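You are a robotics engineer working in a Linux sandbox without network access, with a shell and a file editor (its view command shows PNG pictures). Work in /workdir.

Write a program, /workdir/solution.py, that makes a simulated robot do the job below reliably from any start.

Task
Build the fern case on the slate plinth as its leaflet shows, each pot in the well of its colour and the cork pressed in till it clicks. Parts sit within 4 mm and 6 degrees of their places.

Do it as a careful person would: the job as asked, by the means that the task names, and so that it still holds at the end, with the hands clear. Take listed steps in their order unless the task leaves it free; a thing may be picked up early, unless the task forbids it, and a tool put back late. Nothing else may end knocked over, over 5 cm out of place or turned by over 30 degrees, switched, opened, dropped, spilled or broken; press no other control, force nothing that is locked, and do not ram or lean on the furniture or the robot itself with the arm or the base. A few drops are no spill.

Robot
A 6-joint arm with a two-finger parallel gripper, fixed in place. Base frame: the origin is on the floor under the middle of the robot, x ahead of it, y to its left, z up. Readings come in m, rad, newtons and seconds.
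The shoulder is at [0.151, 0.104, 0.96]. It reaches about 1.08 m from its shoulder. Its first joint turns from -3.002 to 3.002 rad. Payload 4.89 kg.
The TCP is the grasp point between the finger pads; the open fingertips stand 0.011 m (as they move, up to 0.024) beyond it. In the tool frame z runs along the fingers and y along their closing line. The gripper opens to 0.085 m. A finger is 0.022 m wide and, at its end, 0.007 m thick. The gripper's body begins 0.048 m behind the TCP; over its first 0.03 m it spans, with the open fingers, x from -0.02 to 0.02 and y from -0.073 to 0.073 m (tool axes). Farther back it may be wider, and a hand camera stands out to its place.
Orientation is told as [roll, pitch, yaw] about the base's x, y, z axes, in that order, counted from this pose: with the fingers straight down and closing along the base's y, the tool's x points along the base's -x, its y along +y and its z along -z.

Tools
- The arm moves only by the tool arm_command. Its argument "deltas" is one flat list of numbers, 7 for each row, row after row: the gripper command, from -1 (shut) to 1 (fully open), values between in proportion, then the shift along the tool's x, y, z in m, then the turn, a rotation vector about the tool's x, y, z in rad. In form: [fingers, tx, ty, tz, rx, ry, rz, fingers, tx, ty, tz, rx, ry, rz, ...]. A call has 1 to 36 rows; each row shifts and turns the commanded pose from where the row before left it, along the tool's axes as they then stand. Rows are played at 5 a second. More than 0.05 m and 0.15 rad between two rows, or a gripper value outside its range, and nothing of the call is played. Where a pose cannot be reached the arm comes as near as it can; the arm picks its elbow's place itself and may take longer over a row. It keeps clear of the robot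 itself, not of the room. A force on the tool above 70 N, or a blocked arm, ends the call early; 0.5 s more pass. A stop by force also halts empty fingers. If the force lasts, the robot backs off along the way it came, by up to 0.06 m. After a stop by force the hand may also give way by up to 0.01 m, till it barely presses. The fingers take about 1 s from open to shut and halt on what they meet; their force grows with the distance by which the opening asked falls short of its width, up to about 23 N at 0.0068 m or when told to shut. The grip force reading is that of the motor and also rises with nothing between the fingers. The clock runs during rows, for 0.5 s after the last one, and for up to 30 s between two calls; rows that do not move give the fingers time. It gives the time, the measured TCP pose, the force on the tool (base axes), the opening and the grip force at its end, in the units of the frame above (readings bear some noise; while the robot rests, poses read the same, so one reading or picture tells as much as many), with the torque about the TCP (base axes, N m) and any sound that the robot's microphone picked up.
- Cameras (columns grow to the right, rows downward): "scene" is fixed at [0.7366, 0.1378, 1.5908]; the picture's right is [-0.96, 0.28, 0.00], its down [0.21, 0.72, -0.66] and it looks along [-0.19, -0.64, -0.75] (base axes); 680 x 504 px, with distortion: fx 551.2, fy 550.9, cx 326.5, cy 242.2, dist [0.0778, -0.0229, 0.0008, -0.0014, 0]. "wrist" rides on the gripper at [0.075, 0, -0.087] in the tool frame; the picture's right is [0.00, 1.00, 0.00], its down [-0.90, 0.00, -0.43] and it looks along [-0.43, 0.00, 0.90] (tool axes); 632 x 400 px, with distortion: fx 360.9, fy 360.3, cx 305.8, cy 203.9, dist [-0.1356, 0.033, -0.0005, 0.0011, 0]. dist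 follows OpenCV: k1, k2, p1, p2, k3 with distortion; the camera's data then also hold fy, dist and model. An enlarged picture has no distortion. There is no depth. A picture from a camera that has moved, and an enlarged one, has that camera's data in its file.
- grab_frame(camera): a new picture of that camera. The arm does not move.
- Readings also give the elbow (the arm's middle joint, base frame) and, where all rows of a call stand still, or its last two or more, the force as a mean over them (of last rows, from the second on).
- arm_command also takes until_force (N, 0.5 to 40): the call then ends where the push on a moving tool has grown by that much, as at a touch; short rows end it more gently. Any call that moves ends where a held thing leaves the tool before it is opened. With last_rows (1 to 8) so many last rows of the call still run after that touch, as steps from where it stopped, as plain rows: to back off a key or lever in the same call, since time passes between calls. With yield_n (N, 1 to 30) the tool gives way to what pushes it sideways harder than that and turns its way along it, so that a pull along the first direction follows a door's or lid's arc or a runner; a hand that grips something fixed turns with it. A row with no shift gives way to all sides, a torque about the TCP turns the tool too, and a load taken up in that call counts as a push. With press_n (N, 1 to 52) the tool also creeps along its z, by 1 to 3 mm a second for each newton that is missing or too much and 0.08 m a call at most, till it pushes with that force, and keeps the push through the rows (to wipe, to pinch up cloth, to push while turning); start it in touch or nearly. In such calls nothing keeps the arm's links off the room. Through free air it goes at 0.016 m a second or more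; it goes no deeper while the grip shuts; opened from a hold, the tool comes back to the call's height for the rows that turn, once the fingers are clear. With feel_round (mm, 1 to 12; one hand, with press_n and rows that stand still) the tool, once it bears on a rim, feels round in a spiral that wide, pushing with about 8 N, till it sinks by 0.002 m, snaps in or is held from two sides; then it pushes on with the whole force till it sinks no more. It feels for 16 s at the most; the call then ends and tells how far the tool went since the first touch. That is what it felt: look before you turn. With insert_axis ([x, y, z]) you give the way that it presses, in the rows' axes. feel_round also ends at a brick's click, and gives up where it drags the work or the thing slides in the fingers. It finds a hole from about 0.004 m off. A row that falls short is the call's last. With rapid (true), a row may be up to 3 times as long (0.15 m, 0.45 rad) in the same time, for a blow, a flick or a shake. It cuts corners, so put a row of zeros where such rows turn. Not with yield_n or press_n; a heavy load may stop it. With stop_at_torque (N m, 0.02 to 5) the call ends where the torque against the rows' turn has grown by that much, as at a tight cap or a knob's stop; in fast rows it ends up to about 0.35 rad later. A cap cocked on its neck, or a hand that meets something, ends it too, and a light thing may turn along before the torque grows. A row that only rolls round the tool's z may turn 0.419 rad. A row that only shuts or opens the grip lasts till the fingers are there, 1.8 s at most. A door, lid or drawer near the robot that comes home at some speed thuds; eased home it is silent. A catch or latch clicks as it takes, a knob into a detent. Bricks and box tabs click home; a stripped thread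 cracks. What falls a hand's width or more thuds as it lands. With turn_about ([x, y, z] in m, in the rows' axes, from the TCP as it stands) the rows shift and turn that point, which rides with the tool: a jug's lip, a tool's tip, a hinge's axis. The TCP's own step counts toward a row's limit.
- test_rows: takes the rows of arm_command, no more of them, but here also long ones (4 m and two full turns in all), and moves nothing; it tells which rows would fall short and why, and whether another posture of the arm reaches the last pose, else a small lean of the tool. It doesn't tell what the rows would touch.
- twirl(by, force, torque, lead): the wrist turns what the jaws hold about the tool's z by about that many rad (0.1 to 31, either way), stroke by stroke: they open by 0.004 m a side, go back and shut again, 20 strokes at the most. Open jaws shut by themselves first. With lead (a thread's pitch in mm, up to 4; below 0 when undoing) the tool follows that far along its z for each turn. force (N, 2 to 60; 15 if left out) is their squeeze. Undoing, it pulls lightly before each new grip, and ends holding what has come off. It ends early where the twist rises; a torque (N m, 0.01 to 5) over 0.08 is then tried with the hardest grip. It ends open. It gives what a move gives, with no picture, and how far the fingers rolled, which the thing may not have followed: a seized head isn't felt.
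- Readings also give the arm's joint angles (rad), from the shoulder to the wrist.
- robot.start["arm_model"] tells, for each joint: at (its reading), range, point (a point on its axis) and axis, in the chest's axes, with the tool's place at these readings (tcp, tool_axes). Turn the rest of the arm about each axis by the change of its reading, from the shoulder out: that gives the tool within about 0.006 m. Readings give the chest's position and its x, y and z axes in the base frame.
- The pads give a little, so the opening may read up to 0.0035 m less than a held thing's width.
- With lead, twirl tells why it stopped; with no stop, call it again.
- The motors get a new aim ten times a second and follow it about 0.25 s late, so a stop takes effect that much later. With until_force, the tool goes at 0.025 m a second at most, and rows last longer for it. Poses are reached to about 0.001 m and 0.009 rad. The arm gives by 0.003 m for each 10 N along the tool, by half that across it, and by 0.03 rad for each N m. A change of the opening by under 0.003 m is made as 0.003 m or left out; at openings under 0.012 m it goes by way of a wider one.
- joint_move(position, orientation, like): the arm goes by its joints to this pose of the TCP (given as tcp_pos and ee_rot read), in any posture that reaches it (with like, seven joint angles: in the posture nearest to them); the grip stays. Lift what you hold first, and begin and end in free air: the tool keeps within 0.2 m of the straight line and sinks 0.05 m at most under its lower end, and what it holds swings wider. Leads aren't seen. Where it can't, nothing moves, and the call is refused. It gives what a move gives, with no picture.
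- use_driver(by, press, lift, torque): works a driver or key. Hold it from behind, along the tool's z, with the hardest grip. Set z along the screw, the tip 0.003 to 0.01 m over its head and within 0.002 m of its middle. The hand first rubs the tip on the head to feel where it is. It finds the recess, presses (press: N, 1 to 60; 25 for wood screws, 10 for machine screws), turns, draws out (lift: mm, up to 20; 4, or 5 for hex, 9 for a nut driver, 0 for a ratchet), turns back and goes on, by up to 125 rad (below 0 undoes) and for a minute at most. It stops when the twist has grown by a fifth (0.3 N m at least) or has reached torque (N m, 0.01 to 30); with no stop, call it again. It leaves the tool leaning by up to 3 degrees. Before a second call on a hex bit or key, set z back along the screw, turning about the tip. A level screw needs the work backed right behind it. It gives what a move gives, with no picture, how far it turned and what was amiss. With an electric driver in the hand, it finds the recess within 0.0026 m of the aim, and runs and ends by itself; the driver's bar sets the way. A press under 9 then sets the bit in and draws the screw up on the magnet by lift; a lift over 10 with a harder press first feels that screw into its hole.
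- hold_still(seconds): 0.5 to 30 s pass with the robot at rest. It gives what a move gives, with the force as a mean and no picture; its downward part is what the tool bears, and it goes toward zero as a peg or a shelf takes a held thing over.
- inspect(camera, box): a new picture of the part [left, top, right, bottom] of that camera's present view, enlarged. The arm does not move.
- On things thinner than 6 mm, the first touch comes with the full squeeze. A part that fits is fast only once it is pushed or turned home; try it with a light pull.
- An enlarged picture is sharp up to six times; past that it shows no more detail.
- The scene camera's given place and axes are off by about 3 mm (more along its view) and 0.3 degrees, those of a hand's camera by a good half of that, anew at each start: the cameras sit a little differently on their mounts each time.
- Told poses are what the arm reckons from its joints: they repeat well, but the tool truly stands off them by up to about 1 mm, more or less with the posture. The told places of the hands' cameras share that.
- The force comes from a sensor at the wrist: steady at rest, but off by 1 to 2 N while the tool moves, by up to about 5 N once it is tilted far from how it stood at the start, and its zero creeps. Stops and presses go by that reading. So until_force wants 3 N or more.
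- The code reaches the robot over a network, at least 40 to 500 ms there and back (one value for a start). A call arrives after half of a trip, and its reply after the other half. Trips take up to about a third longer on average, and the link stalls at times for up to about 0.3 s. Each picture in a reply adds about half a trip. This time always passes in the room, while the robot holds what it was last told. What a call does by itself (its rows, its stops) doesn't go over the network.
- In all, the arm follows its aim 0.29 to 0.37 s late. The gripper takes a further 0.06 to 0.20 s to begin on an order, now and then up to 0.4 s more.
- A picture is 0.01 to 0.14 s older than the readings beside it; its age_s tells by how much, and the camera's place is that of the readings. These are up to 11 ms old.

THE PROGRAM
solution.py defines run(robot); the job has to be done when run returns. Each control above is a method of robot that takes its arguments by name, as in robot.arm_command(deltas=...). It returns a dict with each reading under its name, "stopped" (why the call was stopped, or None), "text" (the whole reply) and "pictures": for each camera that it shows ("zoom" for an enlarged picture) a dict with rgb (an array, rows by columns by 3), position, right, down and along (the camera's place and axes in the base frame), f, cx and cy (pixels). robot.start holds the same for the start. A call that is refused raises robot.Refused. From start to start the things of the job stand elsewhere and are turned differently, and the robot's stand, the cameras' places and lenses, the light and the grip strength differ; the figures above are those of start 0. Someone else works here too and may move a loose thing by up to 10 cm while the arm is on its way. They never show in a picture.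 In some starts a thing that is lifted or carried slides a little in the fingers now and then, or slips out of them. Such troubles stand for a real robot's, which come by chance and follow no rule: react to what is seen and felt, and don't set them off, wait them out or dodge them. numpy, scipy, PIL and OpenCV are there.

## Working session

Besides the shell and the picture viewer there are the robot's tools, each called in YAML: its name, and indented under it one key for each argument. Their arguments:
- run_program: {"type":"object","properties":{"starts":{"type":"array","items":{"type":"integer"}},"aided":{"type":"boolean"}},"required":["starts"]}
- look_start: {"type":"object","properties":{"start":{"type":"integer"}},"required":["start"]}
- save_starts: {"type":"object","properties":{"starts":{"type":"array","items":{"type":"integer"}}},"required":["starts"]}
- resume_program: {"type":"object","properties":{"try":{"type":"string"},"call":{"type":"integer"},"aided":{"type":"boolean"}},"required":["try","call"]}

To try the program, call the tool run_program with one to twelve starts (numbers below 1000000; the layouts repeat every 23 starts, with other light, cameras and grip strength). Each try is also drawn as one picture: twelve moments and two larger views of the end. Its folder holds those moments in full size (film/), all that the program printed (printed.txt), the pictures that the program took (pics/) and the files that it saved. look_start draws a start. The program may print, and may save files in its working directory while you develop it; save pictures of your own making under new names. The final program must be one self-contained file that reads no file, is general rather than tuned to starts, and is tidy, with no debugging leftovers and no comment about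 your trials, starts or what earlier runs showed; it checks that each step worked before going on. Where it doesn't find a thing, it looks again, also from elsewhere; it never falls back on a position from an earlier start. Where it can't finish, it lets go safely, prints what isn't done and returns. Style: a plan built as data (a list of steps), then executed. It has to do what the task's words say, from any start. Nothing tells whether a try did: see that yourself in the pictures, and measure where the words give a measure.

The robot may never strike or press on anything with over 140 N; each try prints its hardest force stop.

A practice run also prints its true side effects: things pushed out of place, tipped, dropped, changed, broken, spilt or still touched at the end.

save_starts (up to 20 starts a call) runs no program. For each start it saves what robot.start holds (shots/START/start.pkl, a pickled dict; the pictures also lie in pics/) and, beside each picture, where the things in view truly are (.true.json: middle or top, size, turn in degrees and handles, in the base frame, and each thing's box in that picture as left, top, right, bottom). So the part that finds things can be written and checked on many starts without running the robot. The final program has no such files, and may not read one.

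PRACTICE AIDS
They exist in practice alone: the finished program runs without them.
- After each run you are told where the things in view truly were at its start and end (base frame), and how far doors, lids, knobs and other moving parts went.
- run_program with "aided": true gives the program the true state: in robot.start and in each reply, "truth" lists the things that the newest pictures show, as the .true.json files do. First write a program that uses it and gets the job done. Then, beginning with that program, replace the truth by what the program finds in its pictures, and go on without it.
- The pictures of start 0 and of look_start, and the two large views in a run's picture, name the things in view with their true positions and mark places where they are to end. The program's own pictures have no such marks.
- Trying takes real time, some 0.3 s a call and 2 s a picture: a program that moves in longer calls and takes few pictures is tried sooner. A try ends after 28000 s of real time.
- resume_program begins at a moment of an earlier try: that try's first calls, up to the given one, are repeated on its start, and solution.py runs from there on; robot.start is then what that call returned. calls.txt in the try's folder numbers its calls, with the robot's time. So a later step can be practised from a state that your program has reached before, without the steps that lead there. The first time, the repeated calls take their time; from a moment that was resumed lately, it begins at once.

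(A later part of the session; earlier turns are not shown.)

run_program:
  starts: [69,70,94,72,73,74,75,76]

```text
start 69: the program ran to its end; ended at 886 s after 465 calls; force stops 0; side effects: none; picture: runs/015_start69/film.png
truly, at the start (base frame, m): slate plinth middle [0.641, -0.497, 0.755], turned 73.0 degrees; fern pot middle [0.314, -0.705, 0.778], turned -166.0 degrees; nerve plant pot middle [0.223, -0.572, 0.778], turned 168.0 degrees; moss pot middle [0.384, -0.801, 0.769], turned 151.0 degrees; corner post middle [0.704, -0.194, 0.819], turned -58.0 degrees; corner post middle [0.662, -0.22, 0.819], turned -148.0 degrees; corner post middle [0.619, -0.247, 0.819], turned -148.0 degrees; corner post middle [0.577, -0.273, 0.819], turned 122.0 degrees; clear pane middle [0.835, -0.252, 0.803], turned -49.0 degrees; clear pane middle [0.802, -0.281, 0.803], turned -49.0 degrees; clear pane middle [0.769, -0.311, 0.803], turned -49.0 degrees; clear pane middle [0.736, -0.34, 0.803], turned -49.0 degrees; oak frame middle [0.385, -0.539, 0.748], turned -136.0 degrees; glazed roof middle [0.516, -0.716, 0.78], turned -150.0 degrees; vent cork middle [0.352, -0.875, 0.753], turned -35.0 degrees; post holder middle [0.641, -0.233, 0.753], turned -148.0 degrees
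truly, at the end (base frame, m): slate plinth middle [0.641, -0.497, 0.755], turned 73.0 degrees; fern pot middle [0.613, -0.515, 0.799], turned -144.0 degrees; nerve plant pot middle [0.628, -0.467, 0.799], turned 166.0 degrees; moss pot middle [0.664, -0.504, 0.79], turned -151.0 degrees; corner post middle [0.566, -0.537, 0.824], turned -17.0 degrees; corner post middle [0.717, -0.458, 0.824], turned 162.0 degrees; corner post middle [0.602, -0.422, 0.824], turned -107.0 degrees; corner post middle [0.68, -0.573, 0.824], turned 74.0 degrees; clear pane middle [0.66, -0.44, 0.826], turned -17.0 degrees; clear pane middle [0.698, -0.516, 0.826], turned -108.0 degrees; clear pane middle [0.623, -0.555, 0.826], turned -17.0 degrees; clear pane middle [0.584, -0.48, 0.826], turned -108.0 degrees; oak frame middle [0.641, -0.497, 0.89], turned -108.0 degrees; glazed roof middle [0.642, -0.497, 0.93], turned -108.0 degrees; vent cork middle [0.642, -0.497, 0.973], turned 54.0 degrees; fern case leaflet middle [0.835, -0.695, 0.873], turned -137.0 degrees
right pane: it doesn't go into its seat
roof: the fingers closed to 0.0 mm
The fern case is built.

start 70: the program ran to its end; ended at 911 s after 497 calls; force stops 0; side effects: none; picture: runs/015_start70/film.png
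truly, at the start (base frame, m): slate plinth middle [0.639, -0.291, 0.755], turned 63.0 degrees; fern pot middle [0.772, -0.365, 0.778], turned 139.0 degrees; nerve plant pot middle [0.357, -0.51, 0.778], turned -74.0 degrees; moss pot middle [0.329, -0.604, 0.769], turned -177.0 degrees; corner post middle [0.834, -0.059, 0.819], turned -49.0 degrees; corner post middle [0.796, -0.092, 0.819], turned -139.0 degrees; corner post middle [0.758, -0.125, 0.819], turned -139.0 degrees; corner post middle [0.721, -0.158, 0.819], turned 131.0 degrees; clear pane middle [0.92, -0.171, 0.803], turned -53.0 degrees; clear pane middle [0.885, -0.198, 0.803], turned -53.0 degrees; clear pane middle [0.85, -0.225, 0.803], turned -53.0 degrees; clear pane middle [0.815, -0.252, 0.803], turned -53.0 degrees; oak frame middle [0.441, -0.423, 0.748], turned 128.0 degrees; glazed roof middle [0.615, -0.567, 0.78], turned -68.0 degrees; vent cork middle [0.481, -0.707, 0.753], turned -71.0 degrees
truly, at the end (base frame, m): slate plinth middle [0.638, -0.291, 0.755], turned 64.0 degrees; fern pot middle [0.608, -0.304, 0.799], turned 127.0 degrees; nerve plant pot middle [0.631, -0.259, 0.799], turned -100.0 degrees; moss pot middle [0.66, -0.302, 0.79], turned 126.0 degrees; corner post middle [0.558, -0.318, 0.824], turned -26.0 degrees; corner post middle [0.719, -0.264, 0.824], turned 154.0 degrees; corner post middle [0.611, -0.21, 0.824], turned -118.0 degrees; corner post middle [0.665, -0.371, 0.824], turned 64.0 degrees; clear pane middle [0.665, -0.238, 0.826], turned -27.0 degrees; clear pane middle [0.691, -0.318, 0.826], turned -117.0 degrees; clear pane middle [0.612, -0.345, 0.826], turned -27.0 degrees; clear pane middle [0.585, -0.264, 0.826], turned 133.0 degrees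; oak frame middle [0.638, -0.292, 0.89], turned 154.0 degrees; glazed roof middle [0.639, -0.291, 0.93], turned -26.0 degrees; vent cork middle [0.639, -0.291, 0.973], turned -25.0 degrees; post holder middle [0.777, -0.108, 0.753], turned -139.0 degrees
back pane: it sits 4.5 mm and 1.1 degrees off
back pane: it can't be lined up with its seat
back pane: it sits 4.1 mm and 1.1 degrees off
cork: the fingers closed to 0.0 mm
The fern case is built.

start 94: the program ran to its end; ended at 601 s after 328 calls; force stops 0; side effects: none; picture: runs/015_start94/film.png
truly, at the start (base frame, m): slate plinth middle [0.723, -0.487, 0.755], turned 57.0 degrees; fern pot middle [0.27, -0.66, 0.778], turned -141.0 degrees; nerve plant pot middle [0.384, -0.804, 0.778], turned 74.0 degrees; moss pot middle [0.437, -0.743, 0.769], turned -163.0 degrees; corner post middle [0.747, -0.238, 0.819], turned -45.0 degrees; corner post middle [0.711, -0.273, 0.819], turned -135.0 degrees; corner post middle [0.676, -0.308, 0.819], turned -135.0 degrees; corner post middle [0.64, -0.343, 0.819], turned 135.0 degrees; clear pane middle [0.937, -0.272, 0.803], turned -29.0 degrees; clear pane middle [0.915, -0.31, 0.803], turned -29.0 degrees; clear pane middle [0.894, -0.349, 0.803], turned -29.0 degrees; clear pane middle [0.872, -0.387, 0.803], turned -29.0 degrees; oak frame middle [0.405, -0.538, 0.748], turned 112.0 degrees; glazed roof middle [0.562, -0.677, 0.78], turned -133.0 degrees; vent cork middle [0.587, -0.831, 0.753], turned 77.0 degrees; post holder middle [0.694, -0.291, 0.753], turned -135.0 degrees
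truly, at the end (base frame, m): slate plinth middle [0.723, -0.487, 0.755], turned 57.0 degrees; fern pot middle [0.692, -0.497, 0.799], turned -103.0 degrees; nerve plant pot middle [0.72, -0.454, 0.799], turned 71.0 degrees; moss pot middle [0.744, -0.501, 0.79], turned -122.0 degrees; corner post middle [0.64, -0.505, 0.824], turned -33.0 degrees; corner post middle [0.806, -0.47, 0.824], turned 147.0 degrees; corner post middle [0.706, -0.404, 0.824], turned -123.0 degrees; corner post middle [0.741, -0.57, 0.824], turned 56.0 degrees; clear pane middle [0.756, -0.438, 0.826], turned -33.0 degrees; clear pane middle [0.774, -0.52, 0.826], turned -123.0 degrees; clear pane middle [0.691, -0.538, 0.826], turned -33.0 degrees; clear pane middle [0.673, -0.455, 0.826], turned -123.0 degrees; oak frame middle [0.723, -0.487, 0.89], turned 147.0 degrees; glazed roof middle [0.723, -0.488, 0.93], turned -123.0 degrees; vent cork middle [0.723, -0.488, 0.973], turned 104.0 degrees; fern case leaflet middle [0.852, -0.702, 0.873], turned -132.0 degrees
roof: the fingers closed to 0.0 mm
The fern case is built.

start 72: the program ran to its end; ended at 560 s after 331 calls; force stops 0; side effects: none; picture: runs/015_start72/film.png
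truly, at the start (base frame, m): slate plinth middle [0.616, -0.348, 0.755], turned 153.0 degrees; fern pot middle [0.391, -0.694, 0.778], turned 91.0 degrees; nerve plant pot middle [0.305, -0.521, 0.778], turned 43.0 degrees; moss pot middle [0.219, -0.595, 0.769], turned -85.0 degrees; corner post middle [0.689, -0.058, 0.819], turned -50.0 degrees; corner post middle [0.651, -0.091, 0.819], turned -140.0 degrees; corner post middle [0.613, -0.123, 0.819], turned -140.0 degrees; corner post middle [0.574, -0.155, 0.819], turned 130.0 degrees; clear pane middle [0.805, -0.147, 0.803], turned -45.0 degrees; clear pane middle [0.774, -0.178, 0.803], turned -45.0 degrees; clear pane middle [0.742, -0.209, 0.803], turned -45.0 degrees; clear pane middle [0.711, -0.24, 0.803], turned -45.0 degrees; oak frame middle [0.367, -0.38, 0.748], turned -136.0 degrees; glazed roof middle [0.492, -0.528, 0.78], turned -141.0 degrees; vent cork middle [0.579, -0.702, 0.753], turned 13.0 degrees
truly, at the end (base frame, m): slate plinth middle [0.616, -0.348, 0.755], turned 153.0 degrees; fern pot middle [0.629, -0.378, 0.799], turned 126.0 degrees; nerve plant pot middle [0.584, -0.355, 0.799], turned 76.0 degrees; moss pot middle [0.627, -0.325, 0.79], turned -82.0 degrees; corner post middle [0.59, -0.267, 0.824], turned -117.0 degrees; corner post middle [0.697, -0.321, 0.824], turned 153.0 degrees; corner post middle [0.643, -0.429, 0.824], turned 63.0 degrees; corner post middle [0.535, -0.374, 0.824], turned -27.0 degrees; clear pane middle [0.562, -0.321, 0.826], turned -117.0 degrees; clear pane middle [0.644, -0.294, 0.826], turned -27.0 degrees; clear pane middle [0.67, -0.375, 0.826], turned -117.0 degrees; clear pane middle [0.59, -0.402, 0.826], turned -27.0 degrees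; oak frame middle [0.616, -0.348, 0.89], turned -117.0 degrees; glazed roof middle [0.616, -0.348, 0.93], turned -117.0 degrees; vent cork middle [0.616, -0.348, 0.973], turned 61.0 degrees; fern case leaflet middle [0.799, -0.551, 0.873], turned -126.0 degrees
The fern case is built.

start 73: the program ran to its end; ended at 551 s after 334 calls; force stops 0; side effects: none; picture: runs/015_start73/film.png
truly, at the start (base frame, m): slate plinth middle [0.494, -0.384, 0.755], turned -40.0 degrees; fern pot middle [0.229, -0.679, 0.778], turned 128.0 degrees; nerve plant pot middle [0.147, -0.637, 0.778], turned 152.0 degrees; moss pot middle [0.598, -0.541, 0.769], turned -4.0 degrees; corner post middle [0.705, -0.151, 0.819], turned -45.0 degrees; corner post middle [0.67, -0.186, 0.819], turned -135.0 degrees; corner post middle [0.635, -0.222, 0.819], turned -135.0 degrees; corner post middle [0.6, -0.257, 0.819], turned 135.0 degrees; clear pane middle [0.878, -0.308, 0.803], turned -62.0 degrees; clear pane middle [0.84, -0.329, 0.803], turned -62.0 degrees; clear pane middle [0.801, -0.35, 0.803], turned -62.0 degrees; clear pane middle [0.762, -0.371, 0.803], turned -62.0 degrees; oak frame middle [0.365, -0.556, 0.748], turned -107.0 degrees; glazed roof middle [0.433, -0.899, 0.78], turned 22.0 degrees; vent cork middle [0.518, -0.683, 0.753], turned -82.0 degrees
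truly, at the end (base frame, m): slate plinth middle [0.494, -0.384, 0.755], turned -40.0 degrees; fern pot middle [0.489, -0.352, 0.799], turned 163.0 degrees; nerve plant pot middle [0.526, -0.385, 0.799], turned -173.0 degrees; moss pot middle [0.478, -0.403, 0.79], turned -74.0 degrees; corner post middle [0.488, -0.299, 0.824], turned -130.0 degrees; corner post middle [0.579, -0.377, 0.824], turned 140.0 degrees; corner post middle [0.41, -0.391, 0.824], turned -41.0 degrees; corner post middle [0.501, -0.468, 0.824], turned 49.0 degrees; clear pane middle [0.54, -0.424, 0.826], turned -131.0 degrees; clear pane middle [0.455, -0.43, 0.826], turned -40.0 degrees; clear pane middle [0.534, -0.339, 0.826], turned -40.0 degrees; oak frame middle [0.494, -0.384, 0.89], turned -41.0 degrees; glazed roof middle [0.494, -0.383, 0.93], turned 49.0 degrees; vent cork middle [0.494, -0.383, 0.973], turned -47.0 degrees; post holder middle [0.652, -0.204, 0.753], turned -135.0 degrees
The fern case is built.

start 74: the program ran to its end; ended at 534 s after 337 calls; force stops 0; side effects: none; picture: runs/015_start74/film.png
truly, at the start (base frame, m): slate plinth middle [0.578, -0.498, 0.755], turned -144.0 degrees; fern pot middle [0.251, -0.683, 0.778], turned -4.0 degrees; nerve plant pot middle [0.505, -0.915, 0.778], turned 38.0 degrees; moss pot middle [0.318, -0.875, 0.769], turned 13.0 degrees; corner post middle [0.722, -0.202, 0.819], turned -55.0 degrees; corner post middle [0.681, -0.231, 0.819], turned -145.0 degrees; corner post middle [0.64, -0.259, 0.819], turned -145.0 degrees; corner post middle [0.598, -0.288, 0.819], turned 125.0 degrees; clear pane middle [0.824, -0.343, 0.803], turned -31.0 degrees; clear pane middle [0.802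, -0.38, 0.803], turned -31.0 degrees; clear pane middle [0.779, -0.418, 0.803], turned -31.0 degrees; clear pane middle [0.757, -0.456, 0.803], turned -31.0 degrees; oak frame middle [0.327, -0.55, 0.748], turned -129.0 degrees; glazed roof middle [0.474, -0.702, 0.78], turned -112.0 degrees; vent cork middle [0.657, -0.617, 0.753], turned -138.0 degrees; post holder middle [0.66, -0.245, 0.753], turned -145.0 degrees
truly, at the end (base frame, m): slate plinth middle [0.578, -0.498, 0.755], turned -144.0 degrees; fern pot middle [0.61, -0.5, 0.799], turned 32.0 degrees; nerve plant pot middle [0.569, -0.53, 0.799], turned 106.0 degrees; moss pot middle [0.563, -0.478, 0.79], turned 30.0 degrees; corner post middle [0.591, -0.414, 0.824], turned -144.0 degrees; corner post middle [0.661, -0.512, 0.824], turned 126.0 degrees; corner post middle [0.494, -0.484, 0.824], turned -54.0 degrees; corner post middle [0.564, -0.582, 0.824], turned 36.0 degrees; clear pane middle [0.529, -0.534, 0.826], turned -55.0 degrees; clear pane middle [0.543, -0.45, 0.826], turned -144.0 degrees; clear pane middle [0.627, -0.462, 0.826], turned -54.0 degrees; clear pane middle [0.613, -0.546, 0.826], turned -144.0 degrees; oak frame middle [0.578, -0.498, 0.89], turned -144.0 degrees; glazed roof middle [0.577, -0.498, 0.93], turned -54.0 degrees; vent cork middle [0.577, -0.498, 0.973], turned -68.0 degrees; fern case leaflet middle [0.835, -0.673, 0.873], turned -128.0 degrees
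The fern case is built.

start 75: the program ran to its end; ended at 545 s after 347 calls; force stops 0; side effects: none; picture: runs/015_start75/film.png
truly, at the start (base frame, m): slate plinth middle [0.65, -0.497, 0.755], turned 150.0 degrees; fern pot middle [0.488, -0.394, 0.778], turned -97.0 degrees; nerve plant pot middle [0.237, -0.68, 0.778], turned -170.0 degrees; moss pot middle [0.552, -0.764, 0.769], turned 97.0 degrees; corner post middle [0.653, -0.177, 0.819], turned -33.0 degrees; corner post middle [0.626, -0.218, 0.819], turned -123.0 degrees; corner post middle [0.598, -0.26, 0.819], turned -123.0 degrees; corner post middle [0.571, -0.302, 0.819], turned 147.0 degrees; clear pane middle [0.835, -0.277, 0.803], turned -39.0 degrees; clear pane middle [0.808, -0.311, 0.803], turned -39.0 degrees; clear pane middle [0.78, -0.345, 0.803], turned -39.0 degrees; clear pane middle [0.752, -0.379, 0.803], turned -39.0 degrees; oak frame middle [0.342, -0.531, 0.748], turned -88.0 degrees; glazed roof middle [0.485, -0.66, 0.78], turned -137.0 degrees; vent cork middle [0.395, -0.722, 0.753], turned -102.0 degrees; post holder middle [0.612, -0.239, 0.753], turned -123.0 degrees
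truly, at the end (base frame, m): slate plinth middle [0.65, -0.497, 0.755], turned 150.0 degrees; fern pot middle [0.661, -0.529, 0.799], turned -82.0 degrees; nerve plant pot middle [0.618, -0.504, 0.799], turned -125.0 degrees; moss pot middle [0.662, -0.476, 0.79], turned 37.0 degrees; corner post middle [0.568, -0.52, 0.824], turned -30.0 degrees; corner post middle [0.732, -0.475, 0.824], turned 150.0 degrees; corner post middle [0.672, -0.579, 0.824], turned 60.0 degrees; corner post middle [0.628, -0.416, 0.824], turned -120.0 degrees; clear pane middle [0.598, -0.468, 0.826], turned -120.0 degrees; clear pane middle [0.68, -0.446, 0.826], turned -30.0 degrees; clear pane middle [0.702, -0.527, 0.826], turned -120.0 degrees; clear pane middle [0.62, -0.549, 0.826], turned -30.0 degrees; oak frame middle [0.65, -0.497, 0.89], turned -30.0 degrees; glazed roof middle [0.649, -0.497, 0.93], turned -120.0 degrees; vent cork middle [0.649, -0.497, 0.973], turned -43.0 degrees; fern case leaflet middle [0.869, -0.653, 0.873], turned -141.0 degrees
The fern case is built.

start 76: the program ran to its end; ended at 587 s after 377 calls; force stops 0; side effects: none; picture: runs/015_start76/film.png
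truly, at the start (base frame, m): slate plinth middle [0.593, -0.381, 0.755], turned 32.0 degrees; fern pot middle [0.457, -0.676, 0.778], turned 156.0 degrees; nerve plant pot middle [0.425, -0.754, 0.778], turned -3.0 degrees; moss pot middle [0.618, -0.797, 0.769], turned 141.0 degrees; corner post middle [0.777, -0.15, 0.819], turned -45.0 degrees; corner post middle [0.741, -0.185, 0.819], turned -135.0 degrees; corner post middle [0.706, -0.22, 0.819], turned -135.0 degrees; corner post middle [0.67, -0.255, 0.819], turned 135.0 degrees; clear pane middle [0.933, -0.334, 0.803], turned -83.0 degrees; clear pane middle [0.889, -0.339, 0.803], turned -83.0 degrees; clear pane middle [0.845, -0.345, 0.803], turned -83.0 degrees; clear pane middle [0.802, -0.35, 0.803], turned -83.0 degrees; oak frame middle [0.393, -0.543, 0.748], turned 144.0 degrees; glazed roof middle [0.512, -0.884, 0.78], turned 28.0 degrees; vent cork middle [0.307, -0.659, 0.753], turned -62.0 degrees; post holder middle [0.723, -0.202, 0.753], turned -135.0 degrees
truly, at the end (base frame, m): slate plinth middle [0.593, -0.381, 0.755], turned 32.0 degrees; fern pot middle [0.561, -0.376, 0.799], turned -171.0 degrees; nerve plant pot middle [0.603, -0.351, 0.799], turned 90.0 degrees; moss pot middle [0.607, -0.402, 0.79], turned -51.0 degrees; corner post middle [0.51, -0.362, 0.824], turned -57.0 degrees; corner post middle [0.675, -0.4, 0.824], turned 122.0 degrees; corner post middle [0.611, -0.298, 0.824], turned -148.0 degrees; corner post middle [0.574, -0.464, 0.824], turned 34.0 degrees; clear pane middle [0.644, -0.349, 0.826], turned -58.0 degrees; clear pane middle [0.625, -0.431, 0.826], turned 32.0 degrees; clear pane middle [0.542, -0.414, 0.826], turned -58.0 degrees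; clear pane middle [0.56, -0.331, 0.826], turned 32.0 degrees; oak frame middle [0.593, -0.381, 0.89], turned 122.0 degrees; glazed roof middle [0.593, -0.382, 0.93], turned 32.0 degrees; vent cork middle [0.593, -0.382, 0.973], turned -31.0 degrees; post holder middle [0.723, -0.202, 0.753], turned -135.0 degrees
left pane: it sits 4.4 mm and 0.2 degrees off
The fern case is built.
```

```bash
cd /workdir; for s in 69 94 70; do echo == $s; grep -n -B12 "SETBACK in pick" runs/015_start$s/log.txt | cut -c1-170; grep -A22 "= take_stock" runs/015_start$s/log.txt | grep "stock" | tail -3; done
```

```text
== 69
942-  = check_seated (0.12 -0.34 -0.43 | 0.03 -0.00 -0.17) 0.6 mm 0.2 deg
943-> carry_out roof
944-> choose roof
945-  = choose az 255 lean 0 off 0 cost 0.0
946- c406 arm n12  t766 p[0.5168, -0.7159, 0.8977] r[0.003, 0.004, -1.304] F[-0.3, 1.0, -0.1] T[-0.16, -0.01, 0.03] w0.0356  
947- c407 arm n1  t768 p[0.5168, -0.7158, 0.8978] r[0.003, 0.002, -1.312] F[-0.1, 1.3, -0.5] T[-0.19, 0.01, 0.04] w0.0464  
948-   fit457 measure_waiting ROOF x1 v[408] (-0.33 -0.63 0.00 | 0.00 0.00 0.13) sup 0.74 n 205
949-> pick 
950- c409 arm n5  t771 p[0.5152, -0.717, 0.8502] r[-0.004, -0.004, -1.304] F[-0.4, 0.2, 0.4] T[-0.02, -0.05, 0.02] w0.0464  
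951- c410 arm n5 {'until_force': 6.0} t773 p[0.5156, -0.7169, 0.829] r[-0.004, -0.004, -1.304] F[0.2, 1.0, 0.3] T[-0.14, 0.04, 0.03] w0.0464  
952- c411 arm n1  t775 p[0.5156, -0.7168, 0.8292] r[-0.004, -0.004, -1.304] F[0.1, 0.9, 0.3] T[-0.13, 0.03, 0.04] w0.0000  
953- c412 arm n1  t777 p[0.5156, -0.7168, 0.8291] r[-0.004, -0.004, -1.304] F[0.4, 0.8, 0.4] T[-0.11, 0.07, 0.03] w0.0464  
954:  SETBACK in pick the fingers closed to 0.0 mm
  = take_stock 
      stock cork 0.3541 -0.8747 0.7530 yaw 0.0 tilt 0
      stock roof 0.5489 -0.6767 0.7802 yaw 30.9 tilt 0
== 94
629-  = check_seated (0.72 0.38 -0.09 | -0.03 0.03 -0.11) 0.8 mm 0.1 deg
630-> carry_out roof
631-> choose roof
632-  = choose az 255 lean 0 off 0 cost 0.0
633- c269 arm n12  t496 p[0.5626, -0.6787, 0.9] r[0.001, -0.002, -1.009] F[0.8, -0.6, 1.1] T[0.06, 0.11, 0.0] w0.0353  
634- c270 arm n1  t497 p[0.5627, -0.6787, 0.9] r[0.001, -0.004, -1.007] F[0.8, -0.3, 1.0] T[0.02, 0.1, 0.0] w0.0461  
635-   fit311 measure_waiting ROOF x1 v[271] (0.38 0.73 0.00 | 0.00 0.00 0.12) sup 0.80 n 208
636-> pick 
637- c272 arm n5  t500 p[0.5622, -0.6776, 0.8506] r[0.001, -0.004, -1.007] F[0.5, -0.6, 0.3] T[0.09, 0.07, 0.01] w0.0461  
638- c273 arm n5 {'until_force': 6.0} t502 p[0.5618, -0.6771, 0.8291] r[0.001, -0.002, -1.007] F[0.8, 0.3, 1.3] T[-0.05, 0.1, 0.01] w0.0461  
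639- c274 arm n1  t504 p[0.5619, -0.6771, 0.829] r[-0.004, 0.004, -1.007] F[0.9, -0.3, 0.4] T[0.04, 0.13, 0.0] w0.0000  
640- c275 arm n1  t505 p[0.5619, -0.6771, 0.829] r[-0.004, 0.004, -1.007] F[0.6, 0.1, 0.4] T[-0.01, 0.1, 0.0] w0.0461  
641:  SETBACK in pick the fingers closed to 0.0 mm
  = take_stock 
      stock cork 0.5868 -0.8318 0.7534 yaw 0.0 tilt 0
      stock roof 0.6146 -0.7017 0.7807 yaw 40.2 tilt 0
== 70
1041-  = check_seated (0.02 -1.45 0.02 | 0.00 0.00 -0.06) 1.4 mm 0.1 deg
1042-> carry_out cork
1043-> choose cork
1044-  = choose az 285 lean -5 off 0 cost 1.9
1045- c456 arm n20  t829 p[0.4843, -0.705, 0.8478] r[0.004, -0.085, -1.309] F[0.8, 0.3, -0.3] T[-0.07, 0.11, -0.02] w0.0464  
1046- c457 arm n1  t830 p[0.4843, -0.705, 0.848] r[0.004, -0.085, -1.309] F[0.8, 0.4, -0.6] T[-0.07, 0.09, -0.02] w0.0374  
1047-   fit498 measure_waiting CORK x1 v[458] (-1.40 -1.02 0.00 | 0.00 0.00 0.00) sup 0.81 n 90
1048-> pick 
1049- c459 arm n6  t833 p[0.4818, -0.7062, 0.7954] r[-0.002, -0.092, -1.307] F[0.3, 0.2, 0.0] T[-0.02, 0.04, -0.03] w0.0374  
1050- c460 arm n4 {'until_force': 6.0} t835 p[0.4816, -0.7061, 0.7778] r[-0.002, -0.092, -1.307] F[0.4, -0.2, 0.2] T[0.03, 0.04, -0.02] w0.0374  
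1051- c461 arm n1  t836 p[0.4816, -0.7061, 0.7778] r[-0.002, -0.092, -1.307] F[0.3, -0.2, 0.2] T[0.02, 0.02, -0.02] w0.0000  
1052- c462 arm n1  t838 p[0.4816, -0.7061, 0.7778] r[-0.002, -0.092, -1.307] F[0.5, -0.2, 0.4] T[0.04, 0.06, -0.03] w0.0378  
1053:  SETBACK in pick the fingers closed to 0.0 mm
      stock cork 0.4842 -0.7052 0.7525 yaw 0.0 tilt 0
  = take_stock 
      stock cork 0.5273 -0.6694 0.7525 yaw 0.0 tilt 0
```

```bash
cd /workdir; awk '/carry_out back pane/{f=1} /carry_out left pane/{f=0} f' runs/015_start70/log.txt | grep -v "cand\|stock\|still_there\|^>\|POST" | cut -c1-175 | awk '!/ c[0-9]+ arm/ || /stopped/' | head -120
```

```text
  = choose az 180 lean 0 off 0 cost 0.2
   fit230 measure_waiting PANE x1 v[187] (0.60 -1.72 0.00 | 0.00 0.00 0.36) sup 0.88 n 128
   fit231 look_at POT x8 v[193] (0.05 0.32 0.00 | 0.00 0.00 0.01) sup 0.83 n 669
   fit232 look_at POT x8 v[194] (-0.27 -0.41 0.00 | 0.00 0.00 -0.10) sup 0.74 n 695
   fit235 measure_held PANE x1 v[193, 194] (1.20 -0.74 -0.24 | 0.02 0.28 0.39) sup 0.81 n 221
   fit236 measure_held PANE x1 v[193, 194] (0.13 -0.91 0.76 | 0.04 1.89 0.33) sup 0.72 n 228
  = measure_held grip (0.24 0.48 -0.95 | -0.09 0.68 0.50) goal (1.35 0.27 135.84 | 0.03 -0.48 0.60)
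   fit237 look_at POT x8 v[196] (0.03 -0.04 0.00 | 0.00 0.00 -0.03) sup 0.83 n 667
   fit238 look_at POT x8 v[197] (-0.31 -0.74 0.00 | 0.00 0.00 -0.11) sup 0.73 n 709
   fit241 measure_held PANE x1 v[196, 197] (0.04 -0.15 0.24 | 0.17 -0.17 -0.18) sup 0.79 n 197
   fit242 measure_held PANE x1 v[196, 197] (-2.18 -0.26 2.92 | 0.19 -1.48 -0.21) sup 0.77 n 189
  = measure_held grip (0.28 0.33 -0.72 | 0.08 0.50 0.32) goal (-0.45 -0.38 114.86 | -0.20 0.22 -0.09)
   fit243 look_at POT x8 v[199] (0.14 0.03 0.00 | 0.00 0.00 -0.04) sup 0.83 n 668
   fit244 look_at POT x8 v[200] (-0.30 -0.68 0.00 | 0.00 0.00 -0.11) sup 0.73 n 704
   fit247 measure_held PANE x1 v[199, 200] (-0.11 -0.01 0.30 | -0.03 -0.11 0.03) sup 0.80 n 198
   fit248 measure_held PANE x1 v[199, 200] (-0.12 -0.02 0.32 | -0.02 -0.12 0.02) sup 0.80 n 195
  = measure_held grip (0.18 0.31 -0.42 | 0.05 0.39 0.35) goal (-0.77 0.58 115.39 | -0.16 0.28 -0.11)
  = line_up [  0.88   0.34 115.65]
 c201 arm n31 {'until_force': 6.0} t373 p[0.5845, -0.2657, 0.8748] r[0.003, -0.01, -2.046] F[-0.1, -0.1, 0.7] T[0.15, -0.17, -0.03] w0.0031 stopped in row 31: the force on the
  = set_down above 1.1
   fit249 look_at POT x8 v[204] (-0.30 0.09 0.00 | 0.00 0.00 -0.00) sup 0.86 n 632
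   fit250 look_at POT x8 v[205] (-0.40 -0.70 0.00 | 0.00 0.00 -0.08) sup 0.77 n 682
   fit251 check_seated PANE x1 v[204, 205] (0.44 -0.50 0.65 | 0.42 -0.01 0.02) sup 0.89 n 108
   fit252 look_at POT x8 v[207] (-0.03 -0.51 0.00 | 0.00 0.00 0.19) sup 0.78 n 271
   fit253 look_at POT x8 v[208] (-0.20 -0.80 0.00 | 0.00 0.00 -0.08) sup 0.77 n 686
   fit254 check_seated PANE x1 v[207, 208] (-0.03 -0.83 -1.49 | -0.12 -0.26 0.04) sup 0.80 n 103
   fit255 look_at POT x8 v[210] (-0.00 -0.09 0.00 | 0.00 0.00 -0.25) sup 0.79 n 427
   fit256 look_at POT x8 v[211] (-0.18 -0.28 0.00 | 0.00 0.00 -0.26) sup 0.77 n 676
   fit257 check_seated PANE x1 v[210, 211] (-0.00 0.67 -1.18 | 0.99 0.00 -0.19) sup 0.76 n 102
  SETBACK in check_seated it sits 4.5 mm and 1.1 degrees off
  SETBACK in carry_out it sits 4.5 mm and 1.1 degrees off
  = choose az 180 lean 0 off 0 cost 0.4
   fit266 measure_waiting PANE x1 v[231] (-0.89 0.45 0.00 | 0.00 0.00 0.21) sup 0.94 n 62
   fit267 look_at POT x8 v[237] (0.48 0.47 0.00 | 0.00 0.00 0.06) sup 0.82 n 676
   fit268 look_at POT x8 v[238] (-0.15 -0.20 0.00 | 0.00 0.00 -0.03) sup 0.74 n 687
   fit271 measure_held PANE x1 v[237, 238] (-0.72 0.08 2.65 | 0.47 -0.60 0.04) sup 0.77 n 202
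   fit272 measure_held PANE x1 v[237, 238] (-3.36 0.00 4.33 | 0.40 -0.74 -0.02) sup 0.76 n 200
  = measure_held grip (-3.29 0.30 2.10 | 0.08 -0.57 0.35) goal (0.01 -0.67 139.51 | -0.87 0.61 0.17)
   fit273 look_at POT x8 v[240] (-0.38 0.23 0.00 | 0.00 0.00 -0.01) sup 0.83 n 658
   fit274 look_at POT x8 v[241] (-0.58 -0.68 0.00 | 0.00 0.00 -0.09) sup 0.74 n 704
   fit277 measure_held PANE x1 v[240, 241] (-0.96 -0.09 0.16 | -0.03 0.36 -0.04) sup 0.78 n 187
   fit278 measure_held PANE x1 v[240, 241] (-1.81 -0.13 0.47 | -0.07 0.53 -0.06) sup 0.77 n 188
  = measure_held grip (-4.25 0.20 2.25 | 0.05 -0.21 0.31) goal (1.93 1.36 115.80 | 0.32 -0.63 0.15)
   fit279 look_at POT x8 v[243] (0.28 -0.28 0.00 | 0.00 0.00 -0.02) sup 0.83 n 658
   fit280 look_at POT x8 v[244] (-0.24 -0.91 0.00 | 0.00 0.00 -0.09) sup 0.74 n 706
   fit283 measure_held PANE x1 v[243, 244] (0.33 -0.00 0.83 | 0.04 -0.77 -0.01) sup 0.80 n 187
   fit284 measure_held PANE x1 v[243, 244] (0.11 -0.01 1.16 | 0.05 -0.95 -0.02) sup 0.80 n 187
  = measure_held grip (-3.93 0.20 3.09 | 0.10 -0.97 0.30) goal (-1.29 0.64 115.69 | 0.17 0.61 -0.05)
   fit285 look_at POT x8 v[246] (0.06 -0.16 0.00 | 0.00 0.00 -0.01) sup 0.84 n 664
   fit286 look_at POT x8 v[247] (-0.48 -0.62 0.00 | 0.00 0.00 -0.07) sup 0.74 n 708
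   fit289 measure_held PANE x1 v[246, 247] (-0.54 -0.03 0.31 | 0.07 -0.41 -0.02) sup 0.77 n 184
   fit290 measure_held PANE x1 v[246, 247] (-0.66 -0.04 0.46 | 0.07 -0.49 -0.04) sup 0.77 n 184
  = measure_held grip (-4.48 0.17 3.38 | 0.17 -1.39 0.28) goal (0.05 -0.51 115.81 | -0.12 0.29 -0.07)
   fit291 look_at POT x8 v[249] (-0.16 0.11 0.00 | 0.00 0.00 0.02) sup 0.82 n 665
   fit292 look_at POT x8 v[250] (-0.53 -0.47 0.00 | 0.00 0.00 -0.06) sup 0.74 n 706
   fit295 measure_held PANE x1 v[249, 250] (-1.30 0.03 0.36 | -0.07 0.53 0.01) sup 0.79 n 182
   fit296 measure_held PANE x1 v[249, 250] (-1.37 0.01 0.31 | -0.05 0.63 -0.01) sup 0.78 n 182
  = measure_held grip (-5.79 0.19 3.71 | 0.11 -0.85 0.29) goal (2.06 -0.18 115.54 | -0.07 -0.44 0.10)
   fit297 look_at POT x8 v[252] (-0.09 0.07 0.00 | 0.00 0.00 -0.01) sup 0.82 n 645
   fit298 look_at POT x8 v[253] (-0.37 -0.58 0.00 | 0.00 0.00 -0.09) sup 0.73 n 704
   fit301 measure_held PANE x1 v[252, 253] (1.01 -0.01 0.32 | 0.05 -0.72 0.01) sup 0.79 n 185
   fit302 measure_held PANE x1 v[252, 253] (1.09 -0.01 0.21 | 0.05 -0.65 0.01) sup 0.79 n 185
  = measure_held grip (-4.79 0.19 4.05 | 0.16 -1.57 0.29) goal (-2.67 0.35 115.50 | -0.27 0.66 0.04)
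   fit303 look_at POT x8 v[255] (-0.07 0.25 0.00 | 0.00 0.00 0.02) sup 0.82 n 641
   fit304 look_at POT x8 v[256] (-0.29 -0.63 0.00 | 0.00 0.00 -0.06) sup 0.74 n 704
   fit307 measure_held PANE x1 v[255, 256] (-0.75 -0.02 -0.29 | -0.06 0.61 -0.02) sup 0.78 n 182
   fit308 measure_held PANE x1 v[255, 256] (0.27 -0.00 -0.35 | -0.01 0.15 -0.00) sup 0.77 n 187
  = measure_held grip (-5.53 0.17 3.74 | 0.10 -0.96 0.28) goal (1.17 1.03 114.47 | -0.05 -0.59 -0.02)
   fit309 look_at POT x8 v[258] (0.12 -0.49 0.00 | 0.00 0.00 0.00) sup 0.83 n 647
   fit310 look_at POT x8 v[259] (-0.31 -0.89 0.00 | 0.00 0.00 -0.08) sup 0.74 n 706
   fit313 measure_held PANE x1 v[258, 259] (0.72 0.03 0.31 | 0.05 -0.60 0.02) sup 0.79 n 185
   fit314 measure_held PANE x1 v[258, 259] (0.74 0.03 0.31 | 0.05 -0.61 0.02) sup 0.79 n 185
  = measure_held grip (-4.81 0.20 4.06 | 0.15 -1.56 0.29) goal (-3.08 0.04 115.44 | -0.16 0.58 0.03)
   fit315 look_at POT x8 v[261] (0.15 0.20 0.00 | 0.00 0.00 0.01) sup 0.83 n 644
   fit316 look_at POT x8 v[262] (-0.35 -0.40 0.00 | 0.00 0.00 -0.10) sup 0.74 n 707
   fit319 measure_held PANE x1 v[261, 262] (-1.03 -0.02 -0.32 | -0.05 0.79 -0.03) sup 0.78 n 185
   fit320 measure_held PANE x1 v[261, 262] (2.30 0.11 -4.09 | -0.03 2.55 0.05) sup 0.81 n 191
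  = measure_held grip (-5.84 0.18 3.71 | 0.10 -0.78 0.26) goal (2.08 0.16 114.94 | 0.03 -0.88 0.07)
  SETBACK in line_up it can't be lined up with its seat
  SETBACK in set_down it can't be lined up with its seat
  SETBACK in carry_out it can't be lined up with its seat
   fit321 look_at POT x8 v[264] (-3.16 1.78 0.00 | 0.00 0.00 -0.20) sup 0.34 n 575
   fit322 look_at POT x8 v[265] (-1.08 0.78 0.00 | 0.00 0.00 -0.35) sup 0.34 n 687
  SETBACK in measure_held the plinth isn't where it was
  SETBACK in set_down the plinth isn't where it was
 c267 arm n16 {'until_force': 6.0} t482 p[0.5818, -0.2709, 0.8799] r[-0.016, 0.019, -2.039] F[4.7, 8.2, 0.8] T[-0.17, -0.02, 0.01] w0.0031 stopped in row 12: the force on the 
  = choose az 180 lean 0 off 0 cost 0.4
   fit331 measure_waiting PANE x1 v[288] (2.09 3.15 0.00 | 0.00 0.00 0.36) sup 0.86 n 84
   fit332 look_at POT x8 v[294] (-0.90 0.84 0.00 | 0.00 0.00 0.70) sup 0.83 n 676
   fit333 look_at POT x8 v[295] (-1.45 0.27 0.00 | 0.00 0.00 0.61) sup 0.72 n 692
   fit336 measure_held PANE x1 v[294, 295] (1.29 -0.55 -4.01 | 0.04 1.05 0.19) sup 0.72 n 215
   fit337 measure_held PANE x1 v[294, 295] (3.14 -0.45 -7.14 | 0.23 -1.46 0.15) sup 0.77 n 204
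  = measure_held grip (-1.45 0.10 -4.40 | -0.09 0.85 0.31) goal (-0.48 0.63 132.34 | 0.15 -1.02 0.27)
   fit338 look_at POT x8 v[297] (-0.19 0.25 0.00 | 0.00 0.00 0.04) sup 0.83 n 669
   fit339 look_at POT x8 v[298] (-0.58 -0.54 0.00 | 0.00 0.00 -0.06) sup 0.72 n 713
   fit342 measure_held PANE x1 v[297, 298] (0.55 0.06 -1.41 | 0.18 -3.22 -0.07) sup 0.77 n 189
   fit343 measure_held PANE x1 v[297, 298] (0.77 0.08 -1.67 | 0.19 -3.11 -0.05) sup 0.76 n 189
  = measure_held grip (-0.92 0.17 -5.82 | 0.10 -2.37 0.24) goal (-7.78 -0.51 114.06 | -0.57 3.00 0.20)
   fit344 look_at POT x8 v[300] (0.36 -0.43 0.00 | 0.00 0.00 0.02) sup 0.83 n 668
   fit345 look_at POT x8 v[301] (-0.40 -0.85 0.00 | 0.00 0.00 -0.07) sup 0.73 n 707
   fit348 measure_held PANE x1 v[300, 301] (0.02 0.01 -0.20 | -0.01 -0.08 0.03) sup 0.79 n 189
   fit349 measure_held PANE x1 v[300, 301] (0.03 0.01 -0.22 | -0.01 -0.07 0.03) sup 0.79 n 189
  = measure_held grip (-0.89 0.18 -6.02 | 0.08 -2.45 0.27) goal (-2.63 0.85 115.05 | 0.05 0.03 0.92)
  = line_up [  0.53   0.34 115.07]
 c302 arm n31 {'until_force': 6.0} t547 p[0.5827, -0.2681, 0.8855] r[-0.002, 0.04, -2.028] F[0.6, 0.9, 0.4] T[0.08, -0.05, 0.0] w0.0031 stopped in row 30: the force on the too
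  = set_down above 6.2
   fit350 look_at POT x8 v[305] (-0.68 0.08 -0.00 | 0.00 0.00 -0.01) sup 0.85 n 633
   fit351 look_at POT x8 v[306] (-0.73 -0.37 0.00 | 0.00 0.00 -0.06) sup 0.76 n 721
   fit352 check_seated PANE x1 v[305, 306] (0.36 -0.30 -2.20 | 0.30 0.15 0.17) sup 0.85 n 121
   fit353 look_at POT x8 v[308] (0.58 -0.52 0.00 | 0.00 0.00 -0.04) sup 0.79 n 275
   fit354 look_at POT x8 v[309] (-0.03 -0.46 0.00 | 0.00 0.00 -0.05) sup 0.77 n 719
   fit355 check_seated PANE x1 v[308, 309] (-0.08 -0.89 -3.63 | -0.21 -0.35 -0.15) sup 0.81 n 117
   fit356 look_at POT x8 v[311] (-0.42 0.40 0.00 | 0.00 0.00 0.03) sup 0.78 n 449
   fit357 look_at POT x8 v[312] (-0.63 0.10 0.00 | 0.00 0.00 -0.00) sup 0.76 n 696
   fit358 check_seated PANE x1 v[311, 312] (-0.00 1.05 -1.02 | 0.96 0.00 0.03) sup 0.77 n 102
  SETBACK in check_seated it sits 4.1 mm and 1.1 degrees off
  SETBACK in carry_out it sits 4.1 mm and 1.1 degrees off
  = choose az 180 lean 0 off 0 cost 0.4
   fit367 measure_waiting PANE x1 v[332] (-0.46 0.47 0.00 | 0.00 0.00 0.17) sup 0.93 n 63
   fit368 look_at POT x8 v[338] (0.39 0.35 0.00 | 0.00 0.00 0.04) sup 0.81 n 677
```

```bash
cd /workdir; python3 fv.py 015_start70 247 313 254
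```

```text
(no output)
```

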